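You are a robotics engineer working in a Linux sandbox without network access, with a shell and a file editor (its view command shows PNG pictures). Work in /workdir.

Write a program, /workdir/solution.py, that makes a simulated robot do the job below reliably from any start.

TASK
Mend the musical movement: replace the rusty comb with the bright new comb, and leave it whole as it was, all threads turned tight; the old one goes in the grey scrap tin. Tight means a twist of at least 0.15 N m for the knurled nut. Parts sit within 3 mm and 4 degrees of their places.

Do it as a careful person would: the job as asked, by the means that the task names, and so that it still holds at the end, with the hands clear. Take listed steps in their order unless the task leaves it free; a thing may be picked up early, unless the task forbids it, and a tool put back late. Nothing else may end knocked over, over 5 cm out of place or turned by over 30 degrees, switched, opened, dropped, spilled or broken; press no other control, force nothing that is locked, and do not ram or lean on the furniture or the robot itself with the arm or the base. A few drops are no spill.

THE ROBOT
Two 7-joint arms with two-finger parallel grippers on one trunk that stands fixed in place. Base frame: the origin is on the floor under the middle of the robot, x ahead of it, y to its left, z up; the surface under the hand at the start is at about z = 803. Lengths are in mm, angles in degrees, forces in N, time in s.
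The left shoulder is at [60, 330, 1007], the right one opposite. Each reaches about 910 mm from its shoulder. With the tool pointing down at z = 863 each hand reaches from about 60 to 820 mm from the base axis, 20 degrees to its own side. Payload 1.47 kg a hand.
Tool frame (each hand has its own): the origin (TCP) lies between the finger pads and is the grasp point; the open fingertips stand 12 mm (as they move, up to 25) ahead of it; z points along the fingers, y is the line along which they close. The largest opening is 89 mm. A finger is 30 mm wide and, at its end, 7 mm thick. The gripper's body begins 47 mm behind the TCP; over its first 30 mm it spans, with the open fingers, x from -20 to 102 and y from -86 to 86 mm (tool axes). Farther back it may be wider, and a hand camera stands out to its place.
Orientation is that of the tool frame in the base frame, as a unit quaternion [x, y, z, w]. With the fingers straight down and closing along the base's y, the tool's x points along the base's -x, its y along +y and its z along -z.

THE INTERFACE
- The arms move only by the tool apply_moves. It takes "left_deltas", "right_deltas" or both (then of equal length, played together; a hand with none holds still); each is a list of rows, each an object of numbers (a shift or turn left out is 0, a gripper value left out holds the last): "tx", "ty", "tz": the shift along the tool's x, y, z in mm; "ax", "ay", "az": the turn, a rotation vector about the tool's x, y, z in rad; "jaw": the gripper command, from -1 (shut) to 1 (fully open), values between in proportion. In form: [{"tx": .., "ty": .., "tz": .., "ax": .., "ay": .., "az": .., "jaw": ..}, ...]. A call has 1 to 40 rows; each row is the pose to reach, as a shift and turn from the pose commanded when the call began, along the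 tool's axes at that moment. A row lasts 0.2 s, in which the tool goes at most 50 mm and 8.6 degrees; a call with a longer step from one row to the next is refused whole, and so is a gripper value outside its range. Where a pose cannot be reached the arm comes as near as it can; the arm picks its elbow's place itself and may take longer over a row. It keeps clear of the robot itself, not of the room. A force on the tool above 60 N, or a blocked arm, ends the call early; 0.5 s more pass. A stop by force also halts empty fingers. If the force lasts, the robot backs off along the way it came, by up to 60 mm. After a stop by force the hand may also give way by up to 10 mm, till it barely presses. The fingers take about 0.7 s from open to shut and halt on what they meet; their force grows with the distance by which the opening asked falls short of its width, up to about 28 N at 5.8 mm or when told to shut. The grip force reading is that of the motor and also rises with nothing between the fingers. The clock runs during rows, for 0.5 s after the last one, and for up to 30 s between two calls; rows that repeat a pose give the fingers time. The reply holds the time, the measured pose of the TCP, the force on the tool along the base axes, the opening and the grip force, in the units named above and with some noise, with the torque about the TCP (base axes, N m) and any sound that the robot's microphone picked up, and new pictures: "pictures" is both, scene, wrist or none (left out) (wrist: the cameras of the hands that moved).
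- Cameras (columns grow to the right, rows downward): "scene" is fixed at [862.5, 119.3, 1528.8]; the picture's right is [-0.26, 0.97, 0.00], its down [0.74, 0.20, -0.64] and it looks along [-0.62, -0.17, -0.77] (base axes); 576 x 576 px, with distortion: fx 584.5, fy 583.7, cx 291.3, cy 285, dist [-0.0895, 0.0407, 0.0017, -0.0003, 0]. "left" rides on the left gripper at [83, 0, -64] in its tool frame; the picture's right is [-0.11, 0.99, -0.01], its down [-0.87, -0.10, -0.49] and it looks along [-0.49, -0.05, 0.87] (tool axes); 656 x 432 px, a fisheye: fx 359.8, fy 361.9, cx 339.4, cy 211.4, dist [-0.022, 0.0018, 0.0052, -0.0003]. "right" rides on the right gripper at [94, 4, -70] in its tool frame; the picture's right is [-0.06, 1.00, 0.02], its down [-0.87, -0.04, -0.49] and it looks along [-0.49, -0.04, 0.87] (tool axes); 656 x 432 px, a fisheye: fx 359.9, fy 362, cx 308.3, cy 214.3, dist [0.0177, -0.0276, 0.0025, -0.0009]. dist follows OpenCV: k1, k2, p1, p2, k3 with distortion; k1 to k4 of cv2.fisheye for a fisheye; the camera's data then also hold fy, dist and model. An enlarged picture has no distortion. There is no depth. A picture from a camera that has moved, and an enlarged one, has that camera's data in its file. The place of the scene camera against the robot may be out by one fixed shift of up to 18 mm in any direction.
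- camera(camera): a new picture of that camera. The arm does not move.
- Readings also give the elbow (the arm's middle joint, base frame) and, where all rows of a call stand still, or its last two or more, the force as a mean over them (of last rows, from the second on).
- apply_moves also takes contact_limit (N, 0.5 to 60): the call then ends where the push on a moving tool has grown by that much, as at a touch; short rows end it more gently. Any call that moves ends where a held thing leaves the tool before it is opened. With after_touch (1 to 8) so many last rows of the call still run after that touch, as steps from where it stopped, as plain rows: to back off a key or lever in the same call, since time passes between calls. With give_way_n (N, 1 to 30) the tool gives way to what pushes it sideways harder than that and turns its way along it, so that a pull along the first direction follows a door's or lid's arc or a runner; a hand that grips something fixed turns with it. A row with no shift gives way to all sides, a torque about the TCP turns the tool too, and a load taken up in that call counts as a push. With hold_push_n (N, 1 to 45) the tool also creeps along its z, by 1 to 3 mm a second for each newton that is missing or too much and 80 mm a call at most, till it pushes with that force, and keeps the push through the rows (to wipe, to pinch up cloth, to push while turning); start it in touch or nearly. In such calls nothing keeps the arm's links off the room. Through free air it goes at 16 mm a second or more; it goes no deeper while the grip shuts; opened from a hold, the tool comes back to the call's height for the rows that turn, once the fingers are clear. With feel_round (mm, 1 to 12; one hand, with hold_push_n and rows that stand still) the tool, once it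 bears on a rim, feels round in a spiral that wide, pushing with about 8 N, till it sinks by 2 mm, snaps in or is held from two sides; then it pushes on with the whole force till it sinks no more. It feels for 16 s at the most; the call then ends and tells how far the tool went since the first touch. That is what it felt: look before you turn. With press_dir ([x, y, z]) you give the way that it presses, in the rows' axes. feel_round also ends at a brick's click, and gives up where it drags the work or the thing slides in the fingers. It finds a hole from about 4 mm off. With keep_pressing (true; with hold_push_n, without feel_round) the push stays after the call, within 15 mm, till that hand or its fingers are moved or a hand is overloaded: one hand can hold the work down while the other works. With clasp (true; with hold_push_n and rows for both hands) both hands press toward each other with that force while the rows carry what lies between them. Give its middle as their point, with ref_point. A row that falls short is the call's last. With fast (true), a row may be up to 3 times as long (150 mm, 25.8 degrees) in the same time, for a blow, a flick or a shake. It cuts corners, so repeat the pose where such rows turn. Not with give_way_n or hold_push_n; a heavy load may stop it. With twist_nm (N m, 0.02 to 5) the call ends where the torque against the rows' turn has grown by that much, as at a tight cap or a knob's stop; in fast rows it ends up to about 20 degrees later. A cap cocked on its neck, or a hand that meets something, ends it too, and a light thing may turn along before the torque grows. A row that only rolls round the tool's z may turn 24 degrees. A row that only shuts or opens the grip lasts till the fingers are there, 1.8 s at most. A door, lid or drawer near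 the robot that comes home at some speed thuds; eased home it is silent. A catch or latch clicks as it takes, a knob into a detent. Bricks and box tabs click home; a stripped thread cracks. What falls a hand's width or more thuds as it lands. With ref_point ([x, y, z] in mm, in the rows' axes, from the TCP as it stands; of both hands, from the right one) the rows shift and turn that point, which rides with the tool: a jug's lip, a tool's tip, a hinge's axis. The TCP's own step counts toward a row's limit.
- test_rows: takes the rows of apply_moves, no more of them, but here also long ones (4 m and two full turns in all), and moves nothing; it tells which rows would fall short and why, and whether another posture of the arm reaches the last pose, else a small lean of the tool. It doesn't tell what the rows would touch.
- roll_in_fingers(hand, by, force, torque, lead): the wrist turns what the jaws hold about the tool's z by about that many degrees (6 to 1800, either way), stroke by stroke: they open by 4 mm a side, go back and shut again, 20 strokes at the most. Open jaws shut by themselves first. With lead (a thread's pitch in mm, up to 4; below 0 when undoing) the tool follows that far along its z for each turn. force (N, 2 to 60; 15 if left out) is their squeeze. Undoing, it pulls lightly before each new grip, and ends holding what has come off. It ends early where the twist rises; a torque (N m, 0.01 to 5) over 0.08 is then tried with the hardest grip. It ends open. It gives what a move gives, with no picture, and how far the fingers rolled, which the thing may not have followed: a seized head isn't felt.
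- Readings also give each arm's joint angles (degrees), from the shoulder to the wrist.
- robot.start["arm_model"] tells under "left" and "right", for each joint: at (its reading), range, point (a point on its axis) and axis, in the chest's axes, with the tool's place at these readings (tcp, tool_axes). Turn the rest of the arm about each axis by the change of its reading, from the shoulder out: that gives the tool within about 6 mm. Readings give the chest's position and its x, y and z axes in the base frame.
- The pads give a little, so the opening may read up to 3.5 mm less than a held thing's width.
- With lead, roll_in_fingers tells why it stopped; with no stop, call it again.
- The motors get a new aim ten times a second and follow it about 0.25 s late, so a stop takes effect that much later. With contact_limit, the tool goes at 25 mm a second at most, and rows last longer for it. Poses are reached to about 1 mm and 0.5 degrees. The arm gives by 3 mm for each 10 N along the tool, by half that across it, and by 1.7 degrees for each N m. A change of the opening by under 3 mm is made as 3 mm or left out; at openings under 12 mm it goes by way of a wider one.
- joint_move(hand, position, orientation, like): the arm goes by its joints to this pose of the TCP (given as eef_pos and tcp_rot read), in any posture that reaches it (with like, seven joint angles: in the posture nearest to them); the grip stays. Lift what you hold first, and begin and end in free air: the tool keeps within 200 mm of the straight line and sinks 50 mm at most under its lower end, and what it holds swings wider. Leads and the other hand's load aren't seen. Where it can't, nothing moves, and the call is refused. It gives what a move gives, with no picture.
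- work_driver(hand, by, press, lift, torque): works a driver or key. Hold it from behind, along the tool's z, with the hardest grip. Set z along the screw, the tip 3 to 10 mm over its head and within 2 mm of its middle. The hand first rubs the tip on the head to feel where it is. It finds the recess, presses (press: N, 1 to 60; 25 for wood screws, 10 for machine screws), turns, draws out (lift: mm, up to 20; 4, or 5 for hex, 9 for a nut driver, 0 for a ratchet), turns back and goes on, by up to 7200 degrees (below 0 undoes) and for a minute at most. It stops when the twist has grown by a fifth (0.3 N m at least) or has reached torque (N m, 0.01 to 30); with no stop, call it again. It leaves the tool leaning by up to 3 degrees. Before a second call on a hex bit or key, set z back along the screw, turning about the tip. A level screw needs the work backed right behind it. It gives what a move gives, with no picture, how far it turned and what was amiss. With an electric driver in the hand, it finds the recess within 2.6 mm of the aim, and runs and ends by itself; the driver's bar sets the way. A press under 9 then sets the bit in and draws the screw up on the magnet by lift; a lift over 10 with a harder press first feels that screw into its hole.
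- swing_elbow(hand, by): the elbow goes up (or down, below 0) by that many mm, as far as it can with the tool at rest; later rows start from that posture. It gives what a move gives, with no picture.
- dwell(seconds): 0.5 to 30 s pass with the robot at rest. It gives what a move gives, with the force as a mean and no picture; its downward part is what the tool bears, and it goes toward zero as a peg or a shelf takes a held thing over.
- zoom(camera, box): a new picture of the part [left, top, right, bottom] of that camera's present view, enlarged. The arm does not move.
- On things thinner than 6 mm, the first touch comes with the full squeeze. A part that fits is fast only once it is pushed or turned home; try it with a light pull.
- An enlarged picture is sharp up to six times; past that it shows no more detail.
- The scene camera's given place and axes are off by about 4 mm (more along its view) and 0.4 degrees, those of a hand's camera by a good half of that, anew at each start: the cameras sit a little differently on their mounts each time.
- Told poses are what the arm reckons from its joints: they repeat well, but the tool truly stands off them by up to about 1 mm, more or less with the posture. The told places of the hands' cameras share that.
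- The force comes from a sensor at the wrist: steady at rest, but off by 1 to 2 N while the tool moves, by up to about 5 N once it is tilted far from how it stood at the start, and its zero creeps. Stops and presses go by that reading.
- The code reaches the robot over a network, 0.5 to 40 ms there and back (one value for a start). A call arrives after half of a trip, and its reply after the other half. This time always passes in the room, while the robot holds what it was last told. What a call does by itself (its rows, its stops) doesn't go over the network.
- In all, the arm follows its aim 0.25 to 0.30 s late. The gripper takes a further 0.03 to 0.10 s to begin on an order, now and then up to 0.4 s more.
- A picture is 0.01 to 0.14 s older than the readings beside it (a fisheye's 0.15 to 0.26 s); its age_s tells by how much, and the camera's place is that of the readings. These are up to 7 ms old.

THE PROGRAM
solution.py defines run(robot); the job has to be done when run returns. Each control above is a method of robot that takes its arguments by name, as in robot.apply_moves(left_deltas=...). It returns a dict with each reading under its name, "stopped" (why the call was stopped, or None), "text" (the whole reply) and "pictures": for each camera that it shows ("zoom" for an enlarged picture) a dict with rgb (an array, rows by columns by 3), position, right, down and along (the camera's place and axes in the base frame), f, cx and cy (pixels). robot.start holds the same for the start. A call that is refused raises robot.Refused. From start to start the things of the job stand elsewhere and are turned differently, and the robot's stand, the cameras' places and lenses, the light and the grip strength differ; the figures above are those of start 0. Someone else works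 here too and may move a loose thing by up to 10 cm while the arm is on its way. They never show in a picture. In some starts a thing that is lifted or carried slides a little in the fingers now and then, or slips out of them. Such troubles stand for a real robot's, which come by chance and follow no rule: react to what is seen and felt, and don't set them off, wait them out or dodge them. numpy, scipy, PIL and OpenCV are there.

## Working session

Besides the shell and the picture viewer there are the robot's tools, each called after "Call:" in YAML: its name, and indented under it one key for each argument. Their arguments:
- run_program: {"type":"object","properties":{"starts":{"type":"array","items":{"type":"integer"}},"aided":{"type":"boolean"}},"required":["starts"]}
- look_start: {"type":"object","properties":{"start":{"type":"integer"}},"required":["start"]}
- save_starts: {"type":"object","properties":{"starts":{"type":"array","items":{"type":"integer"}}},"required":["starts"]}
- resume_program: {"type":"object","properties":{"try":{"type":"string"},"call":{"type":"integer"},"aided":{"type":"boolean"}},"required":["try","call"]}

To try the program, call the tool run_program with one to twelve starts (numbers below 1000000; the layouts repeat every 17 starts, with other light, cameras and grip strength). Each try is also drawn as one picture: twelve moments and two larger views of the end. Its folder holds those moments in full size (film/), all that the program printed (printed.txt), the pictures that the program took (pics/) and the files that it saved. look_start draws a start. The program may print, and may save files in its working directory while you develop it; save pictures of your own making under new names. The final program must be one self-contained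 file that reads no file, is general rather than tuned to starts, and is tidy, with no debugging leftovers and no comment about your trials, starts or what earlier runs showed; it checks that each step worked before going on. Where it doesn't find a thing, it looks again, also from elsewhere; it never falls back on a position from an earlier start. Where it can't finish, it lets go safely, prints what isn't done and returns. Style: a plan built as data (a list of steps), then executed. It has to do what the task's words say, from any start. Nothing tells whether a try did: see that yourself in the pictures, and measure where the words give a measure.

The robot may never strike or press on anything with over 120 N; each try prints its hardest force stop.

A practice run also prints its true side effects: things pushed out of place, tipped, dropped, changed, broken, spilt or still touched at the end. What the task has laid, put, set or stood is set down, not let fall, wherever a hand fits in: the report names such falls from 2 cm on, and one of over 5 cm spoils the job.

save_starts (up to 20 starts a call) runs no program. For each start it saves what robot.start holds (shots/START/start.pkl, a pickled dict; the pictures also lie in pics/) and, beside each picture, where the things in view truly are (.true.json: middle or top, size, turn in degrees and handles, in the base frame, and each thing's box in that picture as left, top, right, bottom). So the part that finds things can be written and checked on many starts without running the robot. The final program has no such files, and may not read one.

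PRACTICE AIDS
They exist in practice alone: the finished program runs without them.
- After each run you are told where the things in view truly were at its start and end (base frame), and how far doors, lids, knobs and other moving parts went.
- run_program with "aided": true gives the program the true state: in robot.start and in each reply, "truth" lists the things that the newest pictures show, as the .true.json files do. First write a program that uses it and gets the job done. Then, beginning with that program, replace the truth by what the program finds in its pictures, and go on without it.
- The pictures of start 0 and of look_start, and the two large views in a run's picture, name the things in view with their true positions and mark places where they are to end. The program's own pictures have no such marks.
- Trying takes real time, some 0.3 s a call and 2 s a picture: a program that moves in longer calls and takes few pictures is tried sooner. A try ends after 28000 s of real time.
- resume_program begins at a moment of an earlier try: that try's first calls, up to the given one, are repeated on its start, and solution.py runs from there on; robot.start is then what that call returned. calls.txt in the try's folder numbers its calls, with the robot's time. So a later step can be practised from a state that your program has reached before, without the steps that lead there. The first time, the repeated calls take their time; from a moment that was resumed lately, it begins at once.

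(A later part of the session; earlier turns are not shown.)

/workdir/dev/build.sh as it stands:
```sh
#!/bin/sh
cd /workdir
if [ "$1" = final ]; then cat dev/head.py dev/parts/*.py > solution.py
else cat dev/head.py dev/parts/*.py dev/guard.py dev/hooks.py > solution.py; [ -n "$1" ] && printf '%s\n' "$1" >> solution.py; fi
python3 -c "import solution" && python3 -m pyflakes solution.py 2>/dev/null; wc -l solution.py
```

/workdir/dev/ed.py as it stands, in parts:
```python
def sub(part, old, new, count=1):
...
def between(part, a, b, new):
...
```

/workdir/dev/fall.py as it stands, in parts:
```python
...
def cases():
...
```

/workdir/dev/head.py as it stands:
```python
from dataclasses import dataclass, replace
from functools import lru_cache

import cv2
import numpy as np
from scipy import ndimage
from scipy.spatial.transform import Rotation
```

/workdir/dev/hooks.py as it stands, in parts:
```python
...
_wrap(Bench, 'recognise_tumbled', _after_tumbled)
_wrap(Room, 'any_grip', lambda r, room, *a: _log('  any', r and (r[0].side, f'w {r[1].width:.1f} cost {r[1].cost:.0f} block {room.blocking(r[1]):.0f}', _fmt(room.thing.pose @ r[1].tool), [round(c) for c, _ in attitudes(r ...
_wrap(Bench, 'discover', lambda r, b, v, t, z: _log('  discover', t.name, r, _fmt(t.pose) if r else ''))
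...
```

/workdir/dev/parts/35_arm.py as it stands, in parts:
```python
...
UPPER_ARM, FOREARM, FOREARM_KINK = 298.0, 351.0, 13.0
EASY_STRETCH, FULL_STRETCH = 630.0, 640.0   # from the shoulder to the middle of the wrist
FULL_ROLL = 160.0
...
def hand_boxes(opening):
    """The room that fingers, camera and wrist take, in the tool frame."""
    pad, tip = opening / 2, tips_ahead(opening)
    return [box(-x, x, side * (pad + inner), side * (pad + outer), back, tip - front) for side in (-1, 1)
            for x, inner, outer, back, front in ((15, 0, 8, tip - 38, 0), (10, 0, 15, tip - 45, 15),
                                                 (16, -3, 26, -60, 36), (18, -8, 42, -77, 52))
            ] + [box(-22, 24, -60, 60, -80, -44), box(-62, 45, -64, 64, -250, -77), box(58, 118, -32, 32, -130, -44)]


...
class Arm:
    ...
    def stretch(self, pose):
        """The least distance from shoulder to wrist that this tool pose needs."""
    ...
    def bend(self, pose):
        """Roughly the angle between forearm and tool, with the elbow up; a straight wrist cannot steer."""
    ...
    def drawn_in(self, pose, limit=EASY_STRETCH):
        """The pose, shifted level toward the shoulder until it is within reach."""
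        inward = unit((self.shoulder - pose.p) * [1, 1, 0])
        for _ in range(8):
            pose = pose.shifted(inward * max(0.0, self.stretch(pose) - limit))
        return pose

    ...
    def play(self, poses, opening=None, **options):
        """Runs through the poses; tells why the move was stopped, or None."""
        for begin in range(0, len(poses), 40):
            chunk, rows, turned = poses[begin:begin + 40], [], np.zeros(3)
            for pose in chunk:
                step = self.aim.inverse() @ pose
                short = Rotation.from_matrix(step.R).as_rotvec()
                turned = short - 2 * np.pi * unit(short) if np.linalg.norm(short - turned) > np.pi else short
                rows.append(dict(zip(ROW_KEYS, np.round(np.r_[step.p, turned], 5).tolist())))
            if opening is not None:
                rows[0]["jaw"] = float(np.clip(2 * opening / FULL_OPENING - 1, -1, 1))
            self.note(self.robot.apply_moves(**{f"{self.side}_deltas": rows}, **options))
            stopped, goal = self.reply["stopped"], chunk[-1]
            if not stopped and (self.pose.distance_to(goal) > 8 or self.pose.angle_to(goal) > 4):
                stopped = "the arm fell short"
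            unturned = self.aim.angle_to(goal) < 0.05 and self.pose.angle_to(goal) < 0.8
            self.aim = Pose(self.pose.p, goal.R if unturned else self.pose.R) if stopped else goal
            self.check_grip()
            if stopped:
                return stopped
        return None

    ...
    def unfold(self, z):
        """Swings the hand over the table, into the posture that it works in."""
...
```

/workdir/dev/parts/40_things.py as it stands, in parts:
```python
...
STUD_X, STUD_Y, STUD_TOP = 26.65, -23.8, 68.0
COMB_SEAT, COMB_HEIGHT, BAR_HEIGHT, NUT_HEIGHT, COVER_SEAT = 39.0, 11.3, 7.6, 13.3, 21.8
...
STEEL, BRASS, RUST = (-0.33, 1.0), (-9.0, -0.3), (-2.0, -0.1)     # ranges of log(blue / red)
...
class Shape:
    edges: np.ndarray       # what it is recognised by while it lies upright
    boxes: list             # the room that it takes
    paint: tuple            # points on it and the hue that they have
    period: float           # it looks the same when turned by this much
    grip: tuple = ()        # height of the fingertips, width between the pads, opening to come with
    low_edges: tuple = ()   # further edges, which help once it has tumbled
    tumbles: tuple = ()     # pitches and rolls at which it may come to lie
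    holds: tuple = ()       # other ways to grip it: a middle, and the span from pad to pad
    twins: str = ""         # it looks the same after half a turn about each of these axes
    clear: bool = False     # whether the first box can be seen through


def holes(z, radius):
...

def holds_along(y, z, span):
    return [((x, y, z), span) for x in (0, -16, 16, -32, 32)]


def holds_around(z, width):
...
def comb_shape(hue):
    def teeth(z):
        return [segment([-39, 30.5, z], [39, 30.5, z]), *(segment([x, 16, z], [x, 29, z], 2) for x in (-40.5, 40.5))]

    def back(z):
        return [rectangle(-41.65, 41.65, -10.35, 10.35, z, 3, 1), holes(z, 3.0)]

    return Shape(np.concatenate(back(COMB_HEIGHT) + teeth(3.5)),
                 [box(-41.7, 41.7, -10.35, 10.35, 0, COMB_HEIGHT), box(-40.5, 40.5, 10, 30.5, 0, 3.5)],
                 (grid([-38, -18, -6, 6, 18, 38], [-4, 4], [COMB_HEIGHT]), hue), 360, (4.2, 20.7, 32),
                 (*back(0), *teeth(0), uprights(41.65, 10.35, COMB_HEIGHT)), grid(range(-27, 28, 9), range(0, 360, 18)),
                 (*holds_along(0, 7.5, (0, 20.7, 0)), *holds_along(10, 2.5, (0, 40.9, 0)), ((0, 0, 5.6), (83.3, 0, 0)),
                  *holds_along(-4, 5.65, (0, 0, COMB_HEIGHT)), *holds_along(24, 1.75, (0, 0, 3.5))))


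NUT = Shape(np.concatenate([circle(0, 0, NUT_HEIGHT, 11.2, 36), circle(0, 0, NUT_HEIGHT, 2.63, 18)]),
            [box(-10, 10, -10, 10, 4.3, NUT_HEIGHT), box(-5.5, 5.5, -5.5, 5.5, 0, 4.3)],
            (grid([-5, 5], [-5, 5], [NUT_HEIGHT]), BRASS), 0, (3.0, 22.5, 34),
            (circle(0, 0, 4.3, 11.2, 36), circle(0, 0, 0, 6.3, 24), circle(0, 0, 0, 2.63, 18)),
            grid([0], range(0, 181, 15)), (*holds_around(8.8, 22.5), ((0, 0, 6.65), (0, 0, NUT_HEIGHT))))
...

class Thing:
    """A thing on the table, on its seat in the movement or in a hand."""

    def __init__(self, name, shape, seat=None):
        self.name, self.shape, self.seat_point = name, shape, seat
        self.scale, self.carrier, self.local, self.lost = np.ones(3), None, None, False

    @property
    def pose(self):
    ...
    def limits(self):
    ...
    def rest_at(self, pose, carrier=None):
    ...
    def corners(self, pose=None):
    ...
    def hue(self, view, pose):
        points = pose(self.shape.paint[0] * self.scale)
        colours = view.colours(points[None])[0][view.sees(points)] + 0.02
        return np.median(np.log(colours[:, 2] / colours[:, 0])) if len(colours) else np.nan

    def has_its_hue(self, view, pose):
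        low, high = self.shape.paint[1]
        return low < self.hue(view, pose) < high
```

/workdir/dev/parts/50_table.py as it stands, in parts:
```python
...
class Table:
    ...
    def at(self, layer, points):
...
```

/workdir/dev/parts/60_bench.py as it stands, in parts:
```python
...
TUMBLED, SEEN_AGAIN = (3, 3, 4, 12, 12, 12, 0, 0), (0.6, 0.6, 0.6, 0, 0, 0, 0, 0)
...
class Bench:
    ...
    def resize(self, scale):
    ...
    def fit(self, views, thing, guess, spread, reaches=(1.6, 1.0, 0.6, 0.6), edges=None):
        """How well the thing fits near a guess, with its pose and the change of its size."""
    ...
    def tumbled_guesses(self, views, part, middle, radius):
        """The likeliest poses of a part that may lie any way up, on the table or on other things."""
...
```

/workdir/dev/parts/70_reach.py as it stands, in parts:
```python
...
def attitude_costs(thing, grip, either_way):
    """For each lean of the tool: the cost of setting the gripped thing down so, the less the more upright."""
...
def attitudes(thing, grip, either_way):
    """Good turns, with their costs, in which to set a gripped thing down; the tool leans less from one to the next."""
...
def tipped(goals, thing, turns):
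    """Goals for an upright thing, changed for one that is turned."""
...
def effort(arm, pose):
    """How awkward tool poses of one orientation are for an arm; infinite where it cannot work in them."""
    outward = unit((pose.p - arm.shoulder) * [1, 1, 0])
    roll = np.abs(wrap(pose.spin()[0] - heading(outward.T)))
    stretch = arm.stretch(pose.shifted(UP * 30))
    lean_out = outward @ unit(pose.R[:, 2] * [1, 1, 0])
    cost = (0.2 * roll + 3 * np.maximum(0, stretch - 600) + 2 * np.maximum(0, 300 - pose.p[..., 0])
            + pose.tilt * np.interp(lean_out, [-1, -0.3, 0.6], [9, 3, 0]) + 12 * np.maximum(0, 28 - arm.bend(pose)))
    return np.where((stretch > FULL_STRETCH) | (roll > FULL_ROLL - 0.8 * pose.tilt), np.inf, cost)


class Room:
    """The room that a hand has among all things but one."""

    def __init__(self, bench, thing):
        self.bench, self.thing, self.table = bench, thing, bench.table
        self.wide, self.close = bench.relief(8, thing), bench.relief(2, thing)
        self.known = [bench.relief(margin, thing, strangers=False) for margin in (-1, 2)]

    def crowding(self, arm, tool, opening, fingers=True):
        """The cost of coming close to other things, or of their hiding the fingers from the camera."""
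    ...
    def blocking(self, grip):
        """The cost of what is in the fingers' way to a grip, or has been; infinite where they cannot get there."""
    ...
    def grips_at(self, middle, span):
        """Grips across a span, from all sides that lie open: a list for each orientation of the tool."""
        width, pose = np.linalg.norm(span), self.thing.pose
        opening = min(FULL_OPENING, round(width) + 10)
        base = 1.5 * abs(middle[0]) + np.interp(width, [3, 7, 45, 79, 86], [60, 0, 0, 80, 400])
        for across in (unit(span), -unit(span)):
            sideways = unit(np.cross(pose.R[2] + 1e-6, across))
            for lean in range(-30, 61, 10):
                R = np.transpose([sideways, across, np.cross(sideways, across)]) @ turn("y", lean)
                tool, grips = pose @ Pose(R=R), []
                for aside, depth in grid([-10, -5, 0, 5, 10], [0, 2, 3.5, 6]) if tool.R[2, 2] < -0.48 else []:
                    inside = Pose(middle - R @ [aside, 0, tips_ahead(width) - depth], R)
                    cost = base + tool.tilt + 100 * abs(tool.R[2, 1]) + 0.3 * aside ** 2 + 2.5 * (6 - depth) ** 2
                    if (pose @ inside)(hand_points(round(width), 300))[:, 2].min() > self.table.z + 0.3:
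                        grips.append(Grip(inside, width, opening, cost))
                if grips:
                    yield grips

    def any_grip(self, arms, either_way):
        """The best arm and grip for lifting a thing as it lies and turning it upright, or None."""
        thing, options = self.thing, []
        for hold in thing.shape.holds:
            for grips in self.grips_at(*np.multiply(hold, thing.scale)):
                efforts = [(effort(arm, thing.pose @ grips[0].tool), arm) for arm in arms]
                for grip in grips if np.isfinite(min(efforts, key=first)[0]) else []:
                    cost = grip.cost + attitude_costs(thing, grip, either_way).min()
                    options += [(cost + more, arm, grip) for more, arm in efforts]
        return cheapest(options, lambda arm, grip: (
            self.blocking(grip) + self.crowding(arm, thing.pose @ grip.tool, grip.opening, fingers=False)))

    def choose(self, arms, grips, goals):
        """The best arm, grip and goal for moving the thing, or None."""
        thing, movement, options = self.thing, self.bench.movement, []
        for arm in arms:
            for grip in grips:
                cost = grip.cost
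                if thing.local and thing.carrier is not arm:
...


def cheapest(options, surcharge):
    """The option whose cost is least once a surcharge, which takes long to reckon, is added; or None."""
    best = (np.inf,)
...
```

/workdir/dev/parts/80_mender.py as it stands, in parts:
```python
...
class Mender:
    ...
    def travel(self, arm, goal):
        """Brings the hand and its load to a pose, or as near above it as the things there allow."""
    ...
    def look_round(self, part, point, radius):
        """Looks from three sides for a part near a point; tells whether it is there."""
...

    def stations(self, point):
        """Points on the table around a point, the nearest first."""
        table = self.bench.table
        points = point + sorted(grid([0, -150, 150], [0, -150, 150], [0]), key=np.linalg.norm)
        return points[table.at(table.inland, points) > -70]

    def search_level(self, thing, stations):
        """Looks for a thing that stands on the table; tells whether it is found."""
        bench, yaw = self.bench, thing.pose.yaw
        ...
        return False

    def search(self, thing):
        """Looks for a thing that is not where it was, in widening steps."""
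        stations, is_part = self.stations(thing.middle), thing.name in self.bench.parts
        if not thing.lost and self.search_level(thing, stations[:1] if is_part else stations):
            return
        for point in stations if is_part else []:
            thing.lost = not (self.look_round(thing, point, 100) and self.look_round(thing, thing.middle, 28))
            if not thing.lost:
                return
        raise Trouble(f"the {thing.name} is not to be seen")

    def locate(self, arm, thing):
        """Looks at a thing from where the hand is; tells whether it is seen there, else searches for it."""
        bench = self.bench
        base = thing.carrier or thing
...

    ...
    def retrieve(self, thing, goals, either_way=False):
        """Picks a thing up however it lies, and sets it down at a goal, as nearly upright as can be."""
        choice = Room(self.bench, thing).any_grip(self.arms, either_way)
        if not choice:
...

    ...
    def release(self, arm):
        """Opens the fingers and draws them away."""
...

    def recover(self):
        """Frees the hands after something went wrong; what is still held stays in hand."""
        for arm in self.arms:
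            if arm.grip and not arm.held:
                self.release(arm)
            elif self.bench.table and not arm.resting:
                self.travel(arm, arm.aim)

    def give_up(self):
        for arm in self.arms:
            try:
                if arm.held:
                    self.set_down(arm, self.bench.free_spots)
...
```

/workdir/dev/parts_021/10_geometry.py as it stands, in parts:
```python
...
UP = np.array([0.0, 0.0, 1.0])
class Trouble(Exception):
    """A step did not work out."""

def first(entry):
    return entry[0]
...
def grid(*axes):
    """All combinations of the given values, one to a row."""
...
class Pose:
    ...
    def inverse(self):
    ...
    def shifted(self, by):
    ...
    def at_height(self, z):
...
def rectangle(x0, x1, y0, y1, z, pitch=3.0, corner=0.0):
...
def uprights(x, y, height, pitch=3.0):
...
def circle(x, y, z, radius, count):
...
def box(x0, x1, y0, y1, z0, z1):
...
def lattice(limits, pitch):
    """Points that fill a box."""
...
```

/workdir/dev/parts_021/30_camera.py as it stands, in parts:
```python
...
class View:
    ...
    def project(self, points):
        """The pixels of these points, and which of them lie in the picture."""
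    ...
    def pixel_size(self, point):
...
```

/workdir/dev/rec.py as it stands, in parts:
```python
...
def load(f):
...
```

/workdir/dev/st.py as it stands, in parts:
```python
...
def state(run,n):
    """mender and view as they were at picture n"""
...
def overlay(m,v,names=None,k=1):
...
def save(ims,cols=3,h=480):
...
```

```bash
cd /workdir/dev
cat > rounds.py <<'E'
"""look_round triples of recorded runs"""
from st import *
import re,sys,time
def rounds(pat):
    J=[]
    for f in sorted(glob.glob(f'../runs/{pat}/log.txt')):
        for l in open(f):
            m=re.match(r'(\d+)   see (.*?) (True|False) r(\d+) ',l)
            if m: J.append((f.split('/')[2],int(m[1]),m[2],int(m[4])))
    return J
def setup(j):
    run,n,name,rad=j
    fs=[int(f[-7:-4]) for f in sorted(glob.glob(f'../runs/{run}/rec/???.pkl')) if int(f[-7:-4])<=n][-3:]
    S=[state(run,k) for k in fs]; m=S[0][0]; t=m.bench.parts[name]; V=[s[2] for s in S]; z=m.bench.table.z; P=[]
    for v in V:
        p=v.picture; d=v.pose.R@[(v.size[0]/2-p['cx'])/p['f'],(v.size[1]/2-p['cy'])/p['f'],1]
        P.append(v.pose.p+d*(z+30-v.pose.p[2])/d[2])
    mid=np.median(P,0); mid[2]=z
    key=' '.join(name.split()[-2 if 'comb' in name else -1:])
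    T=[x for v in V for x in v.truth or [] if key in x['name'] and 'foot_top_z' in x and 'walnut' not in x['name']]
    if 'nut' in name:
        o=[p for p in m.bench.parts.values() if p.shape is NUT and p is not t][0]; T=[x for x in T if np.linalg.norm(x['centre']-o.middle)>9]
    return m,t,V,mid,(T[0] if T else None)
def crop(v,t,p,im=None,size=260):
    im=v.rgb if im is None else im; c=p if not isinstance(p,Pose) else p(t.limits.mean(0))
    u=v.project(np.array(c,float))[0].astype(int).clip(-500,1200); r=min(880,int((t.limits[1,0]+20)/v.pixel_size(np.array(c,float))))
    im=np.pad(im,((1500,1500),(1500,1500),(0,0)))[u[1]+1500-r:u[1]+1500+r,u[0]+1500-r:u[0]+1500+r]
    return cv2.resize(im,(size,size),interpolation=cv2.INTER_AREA)
E
cat > t.py <<'E'
from rounds import *
ims=[]
for j in [('025_start163',286,'new comb',28),('025_start160',299,'new comb',28),('025_start160',454,'new comb',100),('025_start144',410,'second nut',28),('025_start157',49,'cover',100),('025_start120',53,'cover',100)]:
    m,t,V,mid,T=setup(j); print(j,mid,{k:T[k] for k in T if k not in('box','name')})
    ims+=[crop(v,t,T['centre']) if 'nut' not in j[2] else cv2.resize(v.rgb,(260,260),interpolation=cv2.INTER_AREA) for v in V]
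save(ims,6,260)
E
python3 t.py; grep -E "^(41[1-9]|42[0-8]) " ../runs/025_start144/moves.txt | sed 's/ real [0-9]*//; s/ J \[[^]]*\]//' | cut -c1-170
```

```text
('025_start163', 286, 'new comb', 28) [465.81  29.78 799.92] {'centre': [469.0, 30.0, 820.0], 'size': [82.0, 40.0, 11.0], 'yaw': 176.0, 'tilt': 90, 'foot_top_z': [800.0, 840.0]}
('025_start160', 299, 'new comb', 28) [514.97  11.21 800.92] {'centre': [515.0, 13.0, 822.0], 'size': [86.0, 42.0, 12.0], 'yaw': -118.0, 'tilt': 90, 'foot_top_z': [801.0, 843.0]}
('025_start160', 454, 'new comb', 100) [517.95 -34.81 800.92] {'centre': [527.0, -43.0, 843.0], 'size': [86.0, 42.0, 12.0], 'yaw': -130.0, 'tilt': 90, 'foot_top_z': [801.0, 886.0]}
('025_start144', 410, 'second nut', 28) [548.31  18.61 807.91] {'centre': [550.0, 17.0, 814.0], 'size': [23.0, 23.0, 14.0], 'yaw': -117.0, 'tilt': 0, 'foot_top_z': [807.0, 821.0]}
('025_start157', 49, 'cover', 100) [ 747.27 -296.44  795.61] {'centre': [698.0, -174.0, 855.0], 'size': [166.0, 97.0, 85.0], 'yaw': 144.0, 'tilt': 70, 'foot_top_z': [795.0, 915.0]}
('025_start120', 53, 'cover', 100) [594.11 299.56 801.11] {'centre': [662.0, 261.0, 876.0], 'size': [165.0, 97.0, 84.0], 'yaw': -75.0, 'tilt': 67, 'foot_top_z': [801.0, 952.0]}
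411 left t 855.4 rows 1 {} p [557.8, 38.9, 955.5] F [-0.3, 1.1, -0.2] M [-0.17, -0.01, -0.01] open 33.5  
412 left t 860.1 rows 21 {} p [549.2, 16.9, 865.0] F [-0.5, 1.1, -0.1] M [-0.17, -0.03, -0.02] open 33.5  
414 left t 861.4 rows 3 {} p [549.2, 16.9, 864.9] F [-0.3, 0.9, 0.1] M [-0.14, -0.02, -0.02] open 33.5  
415 left t 864.4 rows 15 {'contact_limit': 4} p [549.1, 17.2, 845.4] F [-0.9, 1.0, 0.6] M [-0.14, -0.04, -0.01] open 33.5 stopped in row 12 (left hand): the force on the 
416 left t 865.1 rows 1 {} p [549.3, 17.1, 845.8] F [-0.6, 0.7, 0.3] M [-0.11, 0.0, -0.01] open 33.5  
417 left t 867.1 rows 7 {} p [549.6, 17.0, 865.8] F [-0.4, 0.5, 0.0] M [-0.07, -0.02, -0.01] open 33.5  
418 left t 867.9 rows 1 {} p [549.6, 17.0, 865.9] F [-0.5, 0.7, -0.1] M [-0.1, -0.03, -0.01] open 33.5  
419 left t 869.8 rows 7 {} p [549.6, 17.0, 865.8] F [-0.2, 0.6, 0.3] M [-0.09, 0.0, -0.01] open 33.5  
421 left t 871.0 rows 3 {} p [549.6, 17.0, 865.8] F [-0.4, 0.5, 0.2] M [-0.07, -0.02, -0.01] open 33.5  
422 left t 874.0 rows 15 {'contact_limit': 4} p [549.8, 17.0, 846.2] F [-1.0, 0.8, 1.4] M [-0.06, 0.0, 0.0] open 33.5 stopped in row 13 (left hand): the force on the tool
423 left t 874.8 rows 1 {} p [550.1, 16.9, 846.3] F [-0.6, 0.7, 0.6] M [-0.09, -0.02, -0.01] open 33.5  
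424 left t 876.7 rows 7 {} p [549.9, 16.4, 865.1] F [-0.4, 0.7, 0.3] M [-0.11, -0.02, -0.01] open 33.5  
425 left t 879.5 rows 1 {} p [549.9, 16.4, 865.1] F [-0.4, 0.7, 0.2] M [-0.12, -0.02, -0.01] open 33.5  
426 left t 881.9 rows 9 {} p [552.1, 12.7, 865.2] F [-0.3, 0.6, 0.1] M [-0.11, -0.01, -0.01] open 33.5  
427 left t 883.0 rows 3 {} p [552.2, 12.7, 865.2] F [-0.2, 0.7, 0.3] M [-0.11, 0.0, -0.01] open 33.5  
428 left t 886.0 rows 12 {'contact_limit': 4} p [552.1, 12.4, 846.3] F [-0.2, 0.6, 1.0] M [-0.12, -0.01, -0.01] open 33.5 stopped in row 12 (left hand): the force on the 
```

View /workdir/dev/v.png

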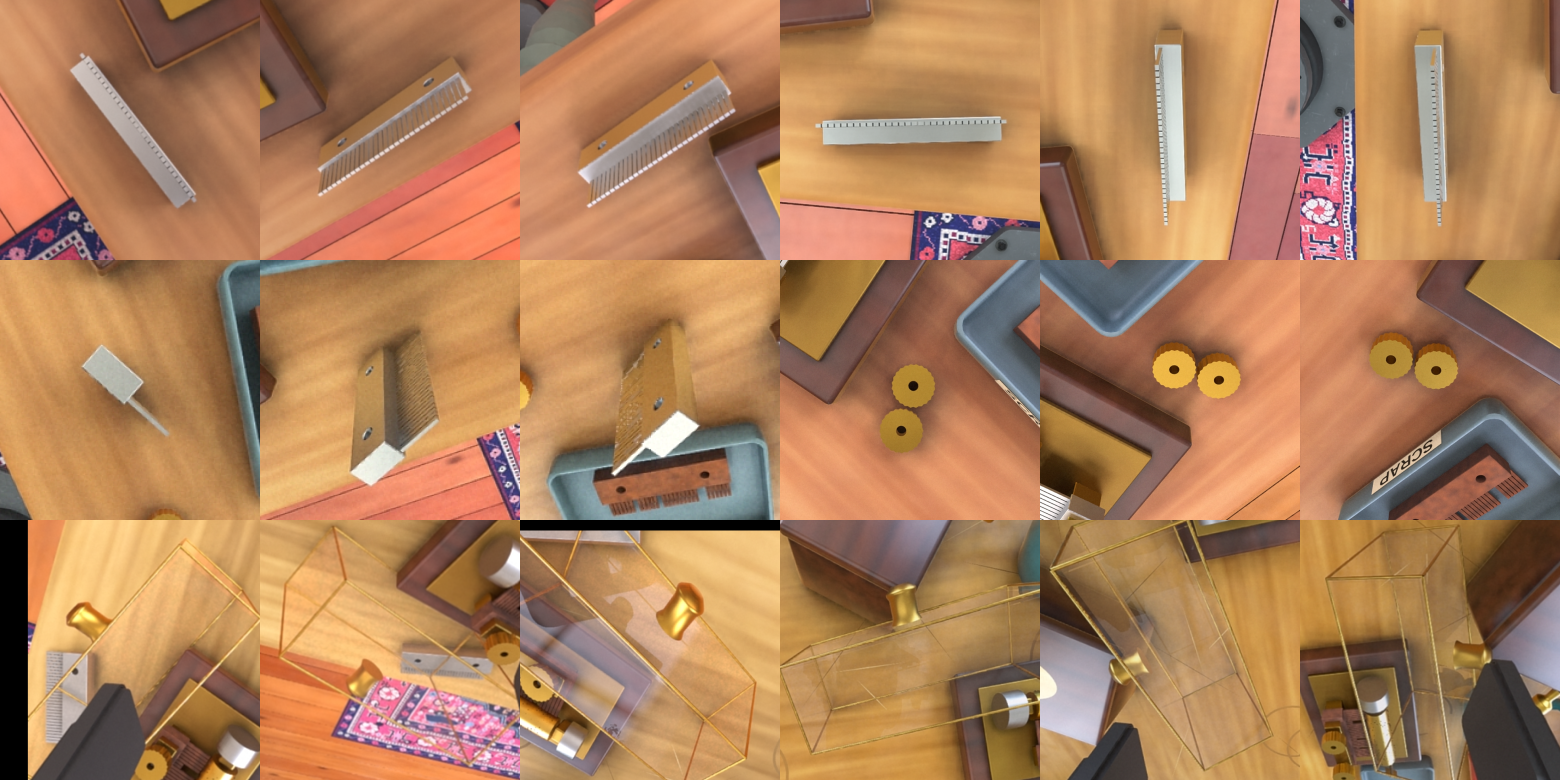

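```bash
cd /workdir/dev; cat > t.py <<'E'
from rounds import *
ims=[]
for n in (413,420):
    m,a,v=state('025_start144',n); im=overlay(m,v); ims.append(im); print(a.pose.yaw,a.pose.p,[(t.name,t.pose.p,getattr(t.carrier,'name','')) for t in m.bench.things])
ims.append(cv2.imread('../runs/025_start144/film/'+sorted(__import__('os').listdir('../runs/025_start144/film'))[-1])[...,::-1].copy())
save(ims,3,450)
E
python3 t.py; cat ../runs/025_start144/printed.txt | tail -5
```

```text
-51.95160978942017 [549.2  16.9 865. ] [('movement', array([675.3 ,  40.63, 807.91]), ''), ('scrap tin', array([506.97, -73.02, 807.95]), ''), ('cover', array([884.03,  59.31, 807.91]), ''), ('first nut', array([534.77,  35.52, 807.91]), ''), ('second nut', array([549.45,  17.28, 807.91]), ''), ('clamp bar', array([665.89,  62.9 , 858.99]), 'movement'), ('rusty comb', array([504.44, -63.61, 810.94]), ''), ('new comb', array([665.89,  62.9 , 847.51]), 'movement')]
-51.95160978942017 [549.6  17.  865.8] [('movement', array([675.3 ,  40.63, 807.91]), ''), ('scrap tin', array([506.97, -73.02, 807.95]), ''), ('cover', array([884.03,  59.31, 807.91]), ''), ('first nut', array([534.77,  35.52, 807.91]), ''), ('second nut', array([549.45,  17.  , 807.91]), ''), ('clamp bar', array([665.89,  62.9 , 858.99]), 'movement'), ('rusty comb', array([504.44, -63.61, 810.94]), ''), ('new comb', array([665.89,  62.9 , 847.51]), 'movement')]
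put the second nut on its stud: the fingers met something on their way to the second nut
put the second nut on its stud: the fingers met something on their way to the second nut
put the second nut on its stud: the fingers met something on their way to the second nut
put the second nut on its stud: the fingers met something on their way to the second nut
Not done: put the second nut on its stud; tighten the second nut; put the first nut on its stud; tighten the first nut; put the cover back; take the hands away
```

View /workdir/dev/v.png

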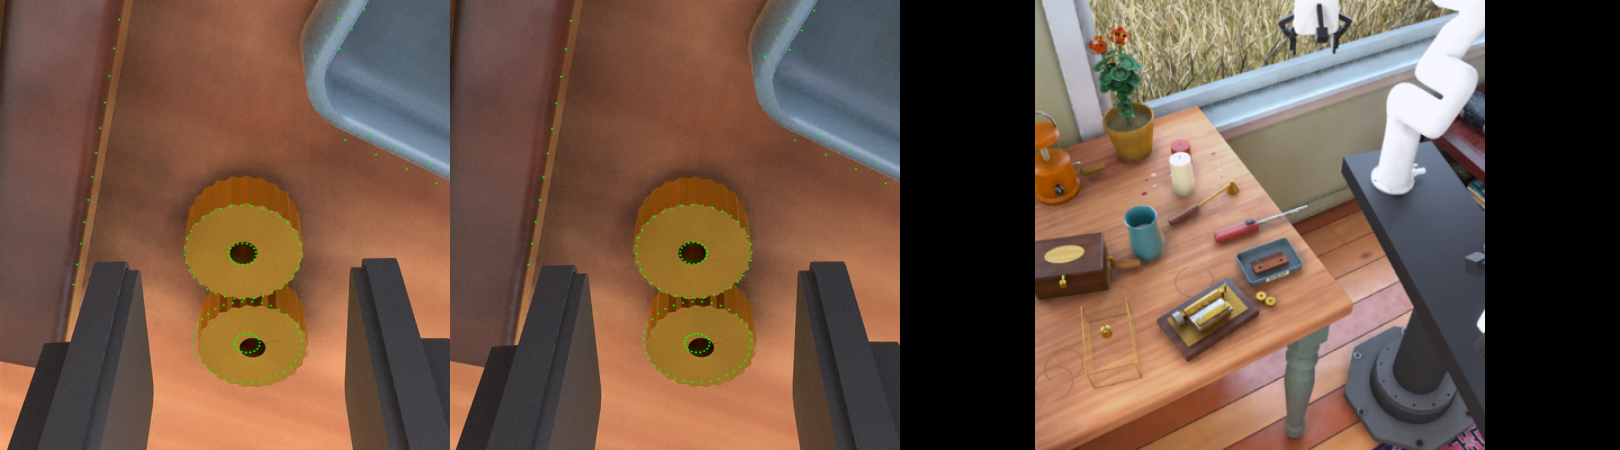

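```bash
cd /workdir/dev; grep -E "^(45[0-3]) " ../runs/025_start144/moves.txt | sed 's/ real [0-9]*//' | cut -c1-400; cat > t.py <<'E'
from rounds import *
m,a,v=state('025_start144',413); b=m.bench; t=b.parts['second nut']; room=Room(b,t)
tool=a.pose.at_height(835.5); print(room.crowding(a,tool,34,False))
T={}
for f in sorted(glob.glob('../runs/025_start144/rec/0[0-2]?.pkl')):
    for x in pickle.load(open(f,'rb'))['truth'] or []:
        if 'centre' in x: T[x['name']]=x
for x in T.values():
    if np.linalg.norm(np.subtract(x['centre'],tool.p))<260: print(x['name'],tool.inverse()(x['centre']),x['size'],x.get('foot_top_z'))
E
python3 t.py
```

```text
450 left t 939.2 rows 23 {} p [547.5, 19.6, 868.8] F [0.0, 0.4, 0.5] M [-0.03, 0.05, -0.03] open 32.8 J [34.6, 17.9, -4.6, 116.4, 24.0, 31.4, -52.8]  
451 left t 940.3 rows 3 {} p [547.5, 19.6, 868.8] F [-0.1, 0.3, 0.4] M [-0.02, 0.03, -0.02] open 32.8 J [34.6, 17.9, -4.6, 116.4, 24.0, 31.4, -52.8]  
452 left t 941.2 rows 2 {} p [548.0, 20.8, 867.5] F [-0.4, 0.6, 0.2] M [-0.07, -0.01, -0.02] open 32.8 J [34.5, 18.0, -4.6, 116.5, 24.2, 31.2, -53.0]  
453 left t 944.5 rows 14 {'contact_limit': 4} p [549.2, 20.9, 846.5] F [-0.2, 0.7, 0.6] M [-0.09, 0.03, -0.03] open 32.8 J [33.7, 20.4, -3.5, 117.0, 25.7, 28.5, -54.7] stopped in row 14 (left hand): the force on the tool changed by as much as was asked; the commanded pose now lies on the row's line, as far along as the tool got 
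0
bright new comb [-86.78  60.49  22.92] [85.0, 41.0, 12.0] [807.0, 819.0]
brass clamp bar [  45.07 -124.35  -26.88] [77.0, 15.0, 8.0] [858.0, 866.0]
clear dust cover [  68.53 -118.65  -35.95] [163.0, 96.0, 83.0] [829.0, 912.0]
knurled nut [ 38.9  -98.65 -37.81] [23.0, 23.0, 14.0] [867.0, 880.0]
rusty comb [  54.66 -121.97  -17.91] [85.0, 41.0, 12.0] [847.0, 858.0]Traceback (most recent call last):
  File "/workdir/dev/t.py", line 9, in <module>
    if np.linalg.norm(np.subtract(x['centre'],tool.p))<260: print(x['name'],tool.inverse()(x['centre']),x['size'],x.get('foot_top_z'))
                                                                                                        ~^^^^^^^^
KeyError: 'size'
```

```bash
cd /workdir/dev; cat > t.py <<'E'
from rounds import *
m,a,v=state('025_start144',413); b=m.bench
tool=a.pose.at_height(845.5)
T={}
for f in sorted(glob.glob('../runs/025_start144/rec/[04]??.pkl')):
    for x in pickle.load(open(f,'rb'))['truth'] or []:
        if 'size' in x and 'centre' in x: T[x['name']]=x
for x in T.values():
    if np.linalg.norm(np.subtract(x['centre'],tool.p))<300: print(x['name'],tool.inverse()(x['centre']),x['size'],x.get('foot_top_z'))
print(tool.inverse()(b.movement.pose(grid([93],[-59,59],[20]))*1.0), tool.inverse()(b.tin.corners()[:8]))
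ims=[state('025_start144',n)[2].rgb for n in (433,436,439)]
save(ims,3,520)
E
ls ../runs/025_start144/rec | tail -12 | tr '\n' ' '; python3 t.py
```

```text
401.pkl 404.pkl 407.pkl 410.pkl 413.pkl 420.pkl 433.pkl 436.pkl 439.pkl 442.pkl 445.pkl 448.pkl bright new comb [  45.21 -117.98   -7.87] [85.0, 41.0, 12.0] [847.0, 858.0]
brass clamp bar [  35.62 -120.36  -16.84] [77.0, 15.0, 8.0] [858.0, 866.0]
knurled nut [-24.91   0.93  31.59] [23.0, 23.0, 14.0] [807.0, 821.0]
rusty comb [44.27 89.38 28.5 ] [85.0, 41.0, 12.0] [811.0, 823.0]
grey scrap tin [44.27 89.38 27.5 ] [135.0, 94.0, 22.0] [807.0, 829.0]
long gas lighter [132.22 179.81  26.34] [253.0, 30.0, 24.0] [807.0, 831.0]
musical movement [  58.57 -113.93    3.09] [189.0, 120.0, 69.0] [807.0, 877.0]
[[-22.15 -39.6   17.6 ]
 [ 91.76  -8.78  17.25]] [[ 55.64 172.33  37.65]
 [ 55.63 172.34  34.65]
 [-31.8  123.8   37.88]
 [-31.81 123.81  34.88]
 [121.64  53.42  37.2 ]
 [121.63  53.43  34.2 ]
 [ 34.21   4.89  37.43]
 [ 34.19   4.9   34.43]]
```

View /workdir/dev/v.png

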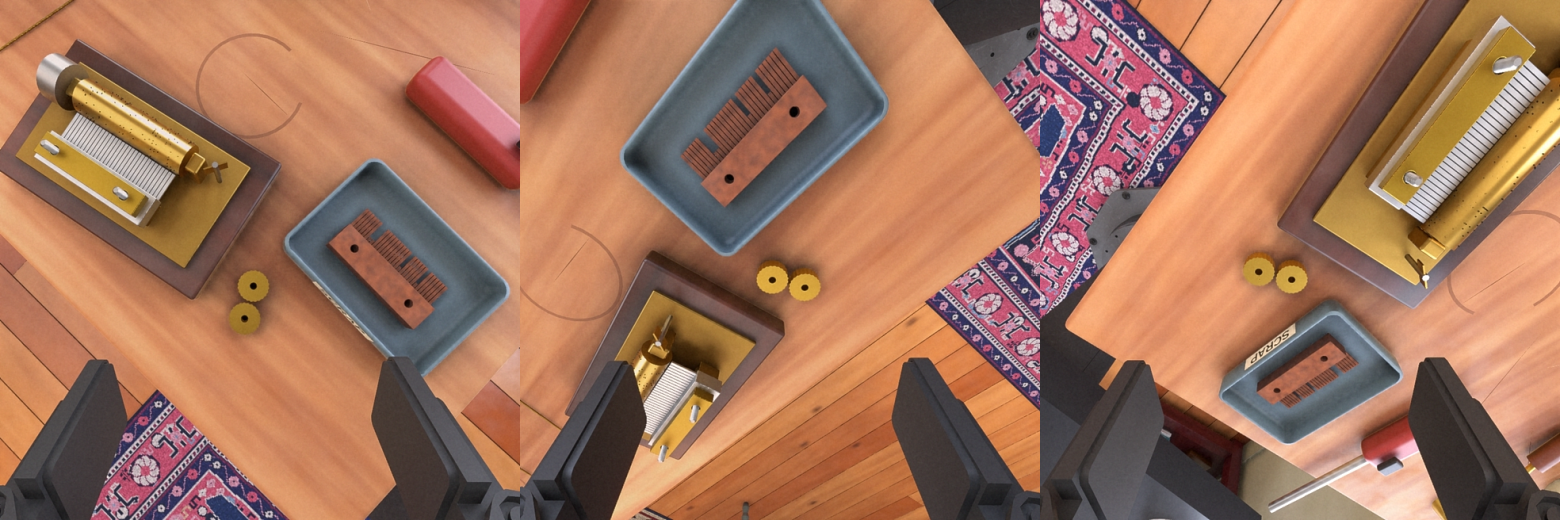

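```bash
cd /workdir/dev; cp -r parts parts_025; cat ed.py; cat > e.py <<'E'
from ed import *
sub('35_arm','(10, 0, 15, tip - 45, 15)','(12, 0, 15, tip - 45, 8)')
sub('40_things','''    paint: tuple            # points on it and the hue that they have
''','''    faces: list             # its plain faces, each a normal and some points
    hue: tuple              # what the uppermost of them looks like
''')
sub('40_things','''def holds_along(''','''def sides(limits):
    """The plain parts of the six sides of a block with holes for the studs."""
    faces = []
    for axis, end in grid(range(3), [0, 1]).astype(int):
        patch = limits + [[2], [-2]]
        patch[:, axis] = limits[end, axis]
        points = lattice(patch, 4)
        faces.append(((2 * end - 1) * np.eye(3)[axis], points[abs(abs(points[:, 0]) - STUD_X) > 5]))
    return faces


def rings(*heights_and_radii):
    return np.concatenate([circle(0, 0, z, radius, 16)[:, 0] for z, radius in heights_and_radii])


def holds_along(''')
between('40_things','    return Shape(np.concatenate(back(COMB','class Thing','''    boxes = [box(-41.7, 41.7, -10.35, 10.35, 0, COMB_HEIGHT), box(-40.5, 40.5, 10, 30.5, 0, 3.5)]
    return Shape(np.concatenate(back(COMB_HEIGHT) + teeth(3.5)), boxes, sides(boxes[0]), hue, 360, (4.2, 20.7, 32),
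                 (*back(0), *teeth(0), uprights(41.65, 10.35, COMB_HEIGHT)),
                 (*grid(range(-27, 28, 9), range(0, 360, 18)), (-90, 0), (90, 0)),
                 (*holds_along(0, 7.5, (0, 20.7, 0)), *holds_along(10, 2.5, (0, 40.9, 0)), ((0, 0, 5.6), (83.3, 0, 0)),
                  *holds_along(-4, 5.65, (0, 0, COMB_HEIGHT)), *holds_along(24, 1.75, (0, 0, 3.5))))


NUT = Shape(np.concatenate([circle(0, 0, NUT_HEIGHT, 11.2, 36), circle(0, 0, NUT_HEIGHT, 2.63, 18)]),
            [box(-10, 10, -10, 10, 4.3, NUT_HEIGHT), box(-5.5, 5.5, -5.5, 5.5, 0, 4.3)],
            [(UP, rings((NUT_HEIGHT, 5.5), (NUT_HEIGHT, 8.5))), (-UP, rings((4.3, 8.8), (0, 4.5)))], BRASS, 0,
            (3.0, 22.5, 34), (circle(0, 0, 4.3, 11.2, 36), circle(0, 0, 0, 6.3, 24), circle(0, 0, 0, 2.63, 18)),
            grid([0], range(0, 181, 15)), (*holds_around(8.8, 22.5), ((0, 0, 6.65), (0, 0, NUT_HEIGHT))))
BAR = Shape(np.concatenate([rectangle(-37.9, 37.9, -7.6, 7.6, BAR_HEIGHT, 3, 1), holes(BAR_HEIGHT, 3.0)]),
            [box(-38, 38, -7.6, 7.6, 0, BAR_HEIGHT)], sides(box(-38, 38, -7.6, 7.6, 0, BAR_HEIGHT)), BRASS, 180,
            (0.8, 15.2, 27), (rectangle(-37.9, 37.9, -7.6, 7.6, 0, 3, 1), holes(0, 3.0), uprights(37.9, 7.6, BAR_HEIGHT)),
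            (*grid(range(-45, 46, 9), range(-72, 91, 18)), (90, 0)),
            (*holds_along(0, 4, (0, 15.2, 0)), *holds_along(0, 3.8, (0, 0, BAR_HEIGHT)), ((0, 0, 4), (76, 0, 0))), "xyz")
COVER = Shape(np.concatenate([rectangle(-79.5 - w, 79.5 + w, -46.5 - w, 46.5 + w, z, 10, 4)
                              for w in (-0.7, 0.7) for z in (1.7, 60.0)] + [circle(0, 0, 75.0, 9.9, 24)]),
              [box(-80, 80, -47, 47, 0, 61), box(-9, 9, -9, 9, 61, 76)],
              [(UP, grid([-4, 4], [-4, 4], [76]))], BRASS, 180, (64.0, 18.6, 38), (uprights(80, 47, 60, 10),),
              grid(range(-35, 36, 7), range(-110, 111, 10)), holds_around(73, 18.6), "z", True)
MOVEMENT = Shape(np.concatenate([rectangle(-75.8, 75.8, -42.6, 42.6, 25.3, 4, 2),
                                 rectangle(-92.9, 92.9, -58.7, 58.7, 20.0, 8, 5)]),
                 [box(-93, 93, -59, 59, 0, 20), box(-76, 76, -43, 43, 20, 25.3), box(-38, 38, -32, -16, 25, COMB_SEAT),
                  box(-52, 52, 6, 29, 25, 54), box(-70, -52, 3, 32, 25, 57), box(60, 70, 16, 30, 25, 55),
                  *(box(x - 2, x + 2, STUD_Y - 2, STUD_Y + 2, COMB_SEAT, STUD_TOP) for x in (-STUD_X, STUD_X))],
                 [(UP, grid([-66, 66], [-34, -20, -6], [25.3]))], BRASS, 360)
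TIN = Shape(np.concatenate([rectangle(-66.7 + w, 66.7 - w, -48.2 + w, 48.2 - w, 21, 6, 9) for w in (0, 2.8)]),
            [box(-68, 68, -50, 50, 0, 3), *(box(-68, 68, side * 44, side * 50, 0, 21) for side in (-1, 1)),
             *(box(side * 62, side * 68, -50, 50, 0, 21) for side in (-1, 1))],
            [(UP, grid([-52, 0, 52], [-36, 36], [12]))], STEEL, 180)


''')
sub('40_things','''        points = pose(self.shape.paint[0] * self.scale)
''','''        points = pose(max(self.shape.faces, key=lambda face: pose.R[2] @ face[0])[1] * self.scale)
''')
sub('40_things','self.shape.paint[1]','self.shape.hue')
E
python3 e.py; cat > cands.py <<'E'
"""fitted candidates for all recorded look rounds -> cands.pkl"""
from rounds import *
import fall
from multiprocessing import Pool
cv2.setNumThreads(1)
def su(j):
    if j[0].startswith('019'):
        m,t,V,mid=fall.setup(j[:3]); key=' '.join(j[2].split()[-2 if 'comb' in j[2] else -1:])
        T=[x for x in V[0].truth or [] if key in x['name'] and 'foot_top_z' in x and 'walnut' not in x['name']]
        return m,t,V,mid,T
    m,t,V,mid,T=setup(j); return m,t,V,mid,[T] if T else []
def go(j):
    m,t,V,mid,T=su(j); b=m.bench; t0=time.time(); e=t.all_edges; out=[]
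    G=b.tumbled_guesses(V,t,mid,j[3]); t1=time.time()
    for g in G:
        p=b.fit(V,t,g,TUMBLED,(3,2,1.5,1.0),e)[1]; out.append((p.p,p.R))
    return j,out,t1-t0,time.time()-t1
if __name__=='__main__':
    J=[];seen={}
    for j in rounds('025*'):
        k=(j[0],j[2]); seen[k]=seen.get(k,0)+1
        if seen[k]<=(4 if j[2]=='cover' else 22): J.append(j)
    J+=[(*j,95) for j in fall.cases()]
    print(len(J),flush=True)
    with Pool(2) as P: R=P.map(go,J,1)
    pickle.dump(R,open('cands.pkl','wb'))
E
(time python3 cands.py) > cands.log 2>&1 &
sleep 20; cat cands.log
```

```text
def sub(part, old, new, count=1):
    import glob
    f=glob.glob(f'/workdir/dev/parts/{part}*.py')[0]; s=open(f).read()
    assert old in s, (part, old[:60])
    open(f,'w').write(s.replace(old,new) if count==0 else s.replace(old,new,count))
def between(part, a, b, new):
    import glob
    f=glob.glob(f'/workdir/dev/parts/{part}*.py')[0]; s=open(f).read()
    i=s.index(a); j=s.index(b,i+1) if b else len(s)
    open(f,'w').write(s[:i]+new+s[j:])
173
```

```bash
cd /workdir/dev; cat > e.py <<'E'
from ed import *
sub('35_arm','EASY_STRETCH, FULL_STRETCH = 630.0, 640.0   # from the shoulder to the middle of the wrist','LEAST_STRETCH, EASY_STRETCH, FULL_STRETCH = 235.0, 630.0, 640.0     # from the shoulder to that middle')
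between('70_reach','    cost = (0.2 * roll','class Room','''    cost = (0.2 * roll + 3 * np.maximum(0, abs(stretch - 445) - 155) + 2 * np.maximum(0, 300 - pose.p[..., 0])
            + pose.tilt * np.interp(lean_out, [-1, -0.3, 0.6], [9, 3, 0]) + 12 * np.maximum(0, 28 - arm.bend(pose)))
    possible = (LEAST_STRETCH < stretch) & (stretch < FULL_STRETCH) & (roll < FULL_ROLL - 0.8 * pose.tilt)
    return np.where(possible, cost, np.inf)


''')
between('70_reach','    def any_grip','    def choose','''    def any_grip(self, arms, goals, either_way):
        """The best arm and grip for lifting a thing as it lies and turning it upright at a goal, or None."""
        thing, options = self.thing, []
        for hold in thing.shape.holds:
            for grips in self.grips_at(*np.multiply(hold, thing.scale)):
                efforts = [(effort(arm, thing.pose @ grips[0].tool), arm) for arm in arms]
                for grip in grips if np.isfinite(min(efforts, key=first)[0]) else []:
                    cost = grip.cost + attitude_costs(thing, grip, either_way).min()
                    options += [(cost + more, arm, grip) for more, arm in efforts]

        def in_the_way(arm, grip):
            return self.blocking(grip) + self.crowding(arm, thing.pose @ grip.tool, grip.opening, fingers=False)

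        def dead_end(arm, grip):
            return 0 if self.choose([arm], [grip], tipped(goals, thing, attitudes(thing, grip, either_way))) else np.inf

        return cheapest(options, in_the_way, dead_end)

''')
between('70_reach','def cheapest',None,'''def cheapest(options, *surcharges):
    """The option whose cost is least once the surcharges, which take long to reckon, are added; or None."""
    best = (np.inf,)
    for cost, *option in sorted(options, key=first)[:3000]:
        for surcharge in surcharges:
            cost = cost + surcharge(*option) if cost < best[0] else np.inf
        best = min(best, (cost, *option), key=first)
    return best[1:] or None
''')
sub('80_mender','any_grip(self.arms, either_way)','any_grip(self.arms, goals(thing), either_way)')
sub('70_reach','round(width) + 10','round(width) + 8')
between('80_mender','    def stations','    def search_level','''    def stations(self, point):
        """Points on the table around a point, the nearest first."""
        table = self.bench.table
        points = point + sorted(grid(range(-300, 301, 150), range(-300, 301, 150), [0]), key=np.linalg.norm)[:21]
        far = np.min([np.linalg.norm((points - arm.shoulder)[:, :2], axis=1) for arm in self.arms], 0)
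        return points[(table.at(table.inland, points) > -70) & (far < 950) & (points[:, 0] > 200)]

''')
between('80_mender','    def search(','    def locate','''    def search(self, thing):
        """Looks for a thing that is not where it was, in widening steps."""
        stations, is_part = self.stations(thing.middle), thing.name in self.bench.parts
        if not thing.lost and self.search_level(thing, stations[:1] if is_part else stations):
            return
        last_seen = thing.pose, thing.carrier
        for point in stations if is_part else []:
            thing.lost = not (self.look_round(thing, point, 100) and self.look_round(thing, thing.middle, 28))
            if not thing.lost:
                return
            thing.rest_at(*last_seen)
        raise Trouble(f"the {thing.name} is not to be seen")

''')
between('80_mender','    def recover','    def give_up','''    def recover(self):
        """Frees the hands after something went wrong; what is still held stays in hand."""
        for arm in self.arms:
            try:
                if arm.grip and not arm.held:
                    self.release(arm)
                elif self.bench.table and not arm.resting:
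                    self.travel(arm, arm.aim)
            except FellShort:
                arm.unfold(self.bench.table.z + 260)

''')
sub('10_geometry','''def first(entry)''','''class FellShort(Trouble):
    """An arm did not get to a pose."""


def first(entry)''')
sub('35_arm','''        if stopped:
            raise Trouble(f"the {self.side} arm was stopped: {stopped}")''','''        if stopped:
            raise (Trouble if self.reply["stopped"] else FellShort)(f"the {self.side} arm was stopped: {stopped}")''')
E
python3 e.py; sed -i 's/attitudes(room.thing, r\[1\], a\[1\])/attitudes(room.thing, r[1], a[2])/' hooks.py
grep -E "^62[3-6] " ../runs/025_start163/moves.txt | sed 's/ real [0-9]*//; s/ M \[[^]]*\]//' | cut -c1-200
cat > t.py <<'E'
from rounds import *
m,a,v=state('025_start176',247)
for L in open('../runs/025_start176/moves.txt'): pass
r=load('../runs/025_start176/rec/247.pkl')
S=[]
for f in glob.glob('../runs/02[01]*/log.txt'): S+=[int(x) for x in re.findall(r'stretch (\d+)',open(f).read())]
print(sorted(S)[:8])
E
python3 t.py; sh build.sh 'CALLS, SECS = 1100, 3000'; cat cands.log
```

```text
623 left t 1567.0 rows 4 {} p [482.8, 48.9, 993.0] F [0.3, -0.2, 0.3] open 88.7 J [37.0, 6.4, -3.6, 104.9, 0.4, 68.7, 87.0]  
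624 left t 1572.4 rows 24 {} p [299.5, 419.7, 1152.6] F [0.4, 0.0, 0.4] open 88.7 J [44.8, -53.3, -30.2, 117.6, -25.3, 109.8, -62.9]  
626 right t 1579.8 rows 24 {} p [204.0, -214.8, 947.3] F [0.2, -0.5, -0.3] open 88.4 J [6.3, -116.3, 14.2, 181.3, 30.3, 92.1, -30.4]  
[225, 287, 316, 337, 342, 343, 348, 353]
1926 solution.py
173
```

```bash
cd /workdir/dev; cat > e.py <<'E'
from ed import *
sub('35_arm','= 235.0, 630.0','= 200.0, 630.0')
sub('35_arm','''            pose = pose.shifted(inward * max(0.0, self.stretch(pose) - limit))''','''            stretch = self.stretch(pose)
            pose = pose.shifted(inward * (stretch - np.clip(stretch, LEAST_STRETCH - 10, limit)))''')
sub('35_arm','"""The pose, shifted level toward the shoulder until it is within reach."""','"""The pose, shifted level in line with the shoulder until it is within reach."""')
E
python3 e.py; sh build.sh 'CALLS, SECS = 1100, 2400'
```

```text
1927 solution.py
```

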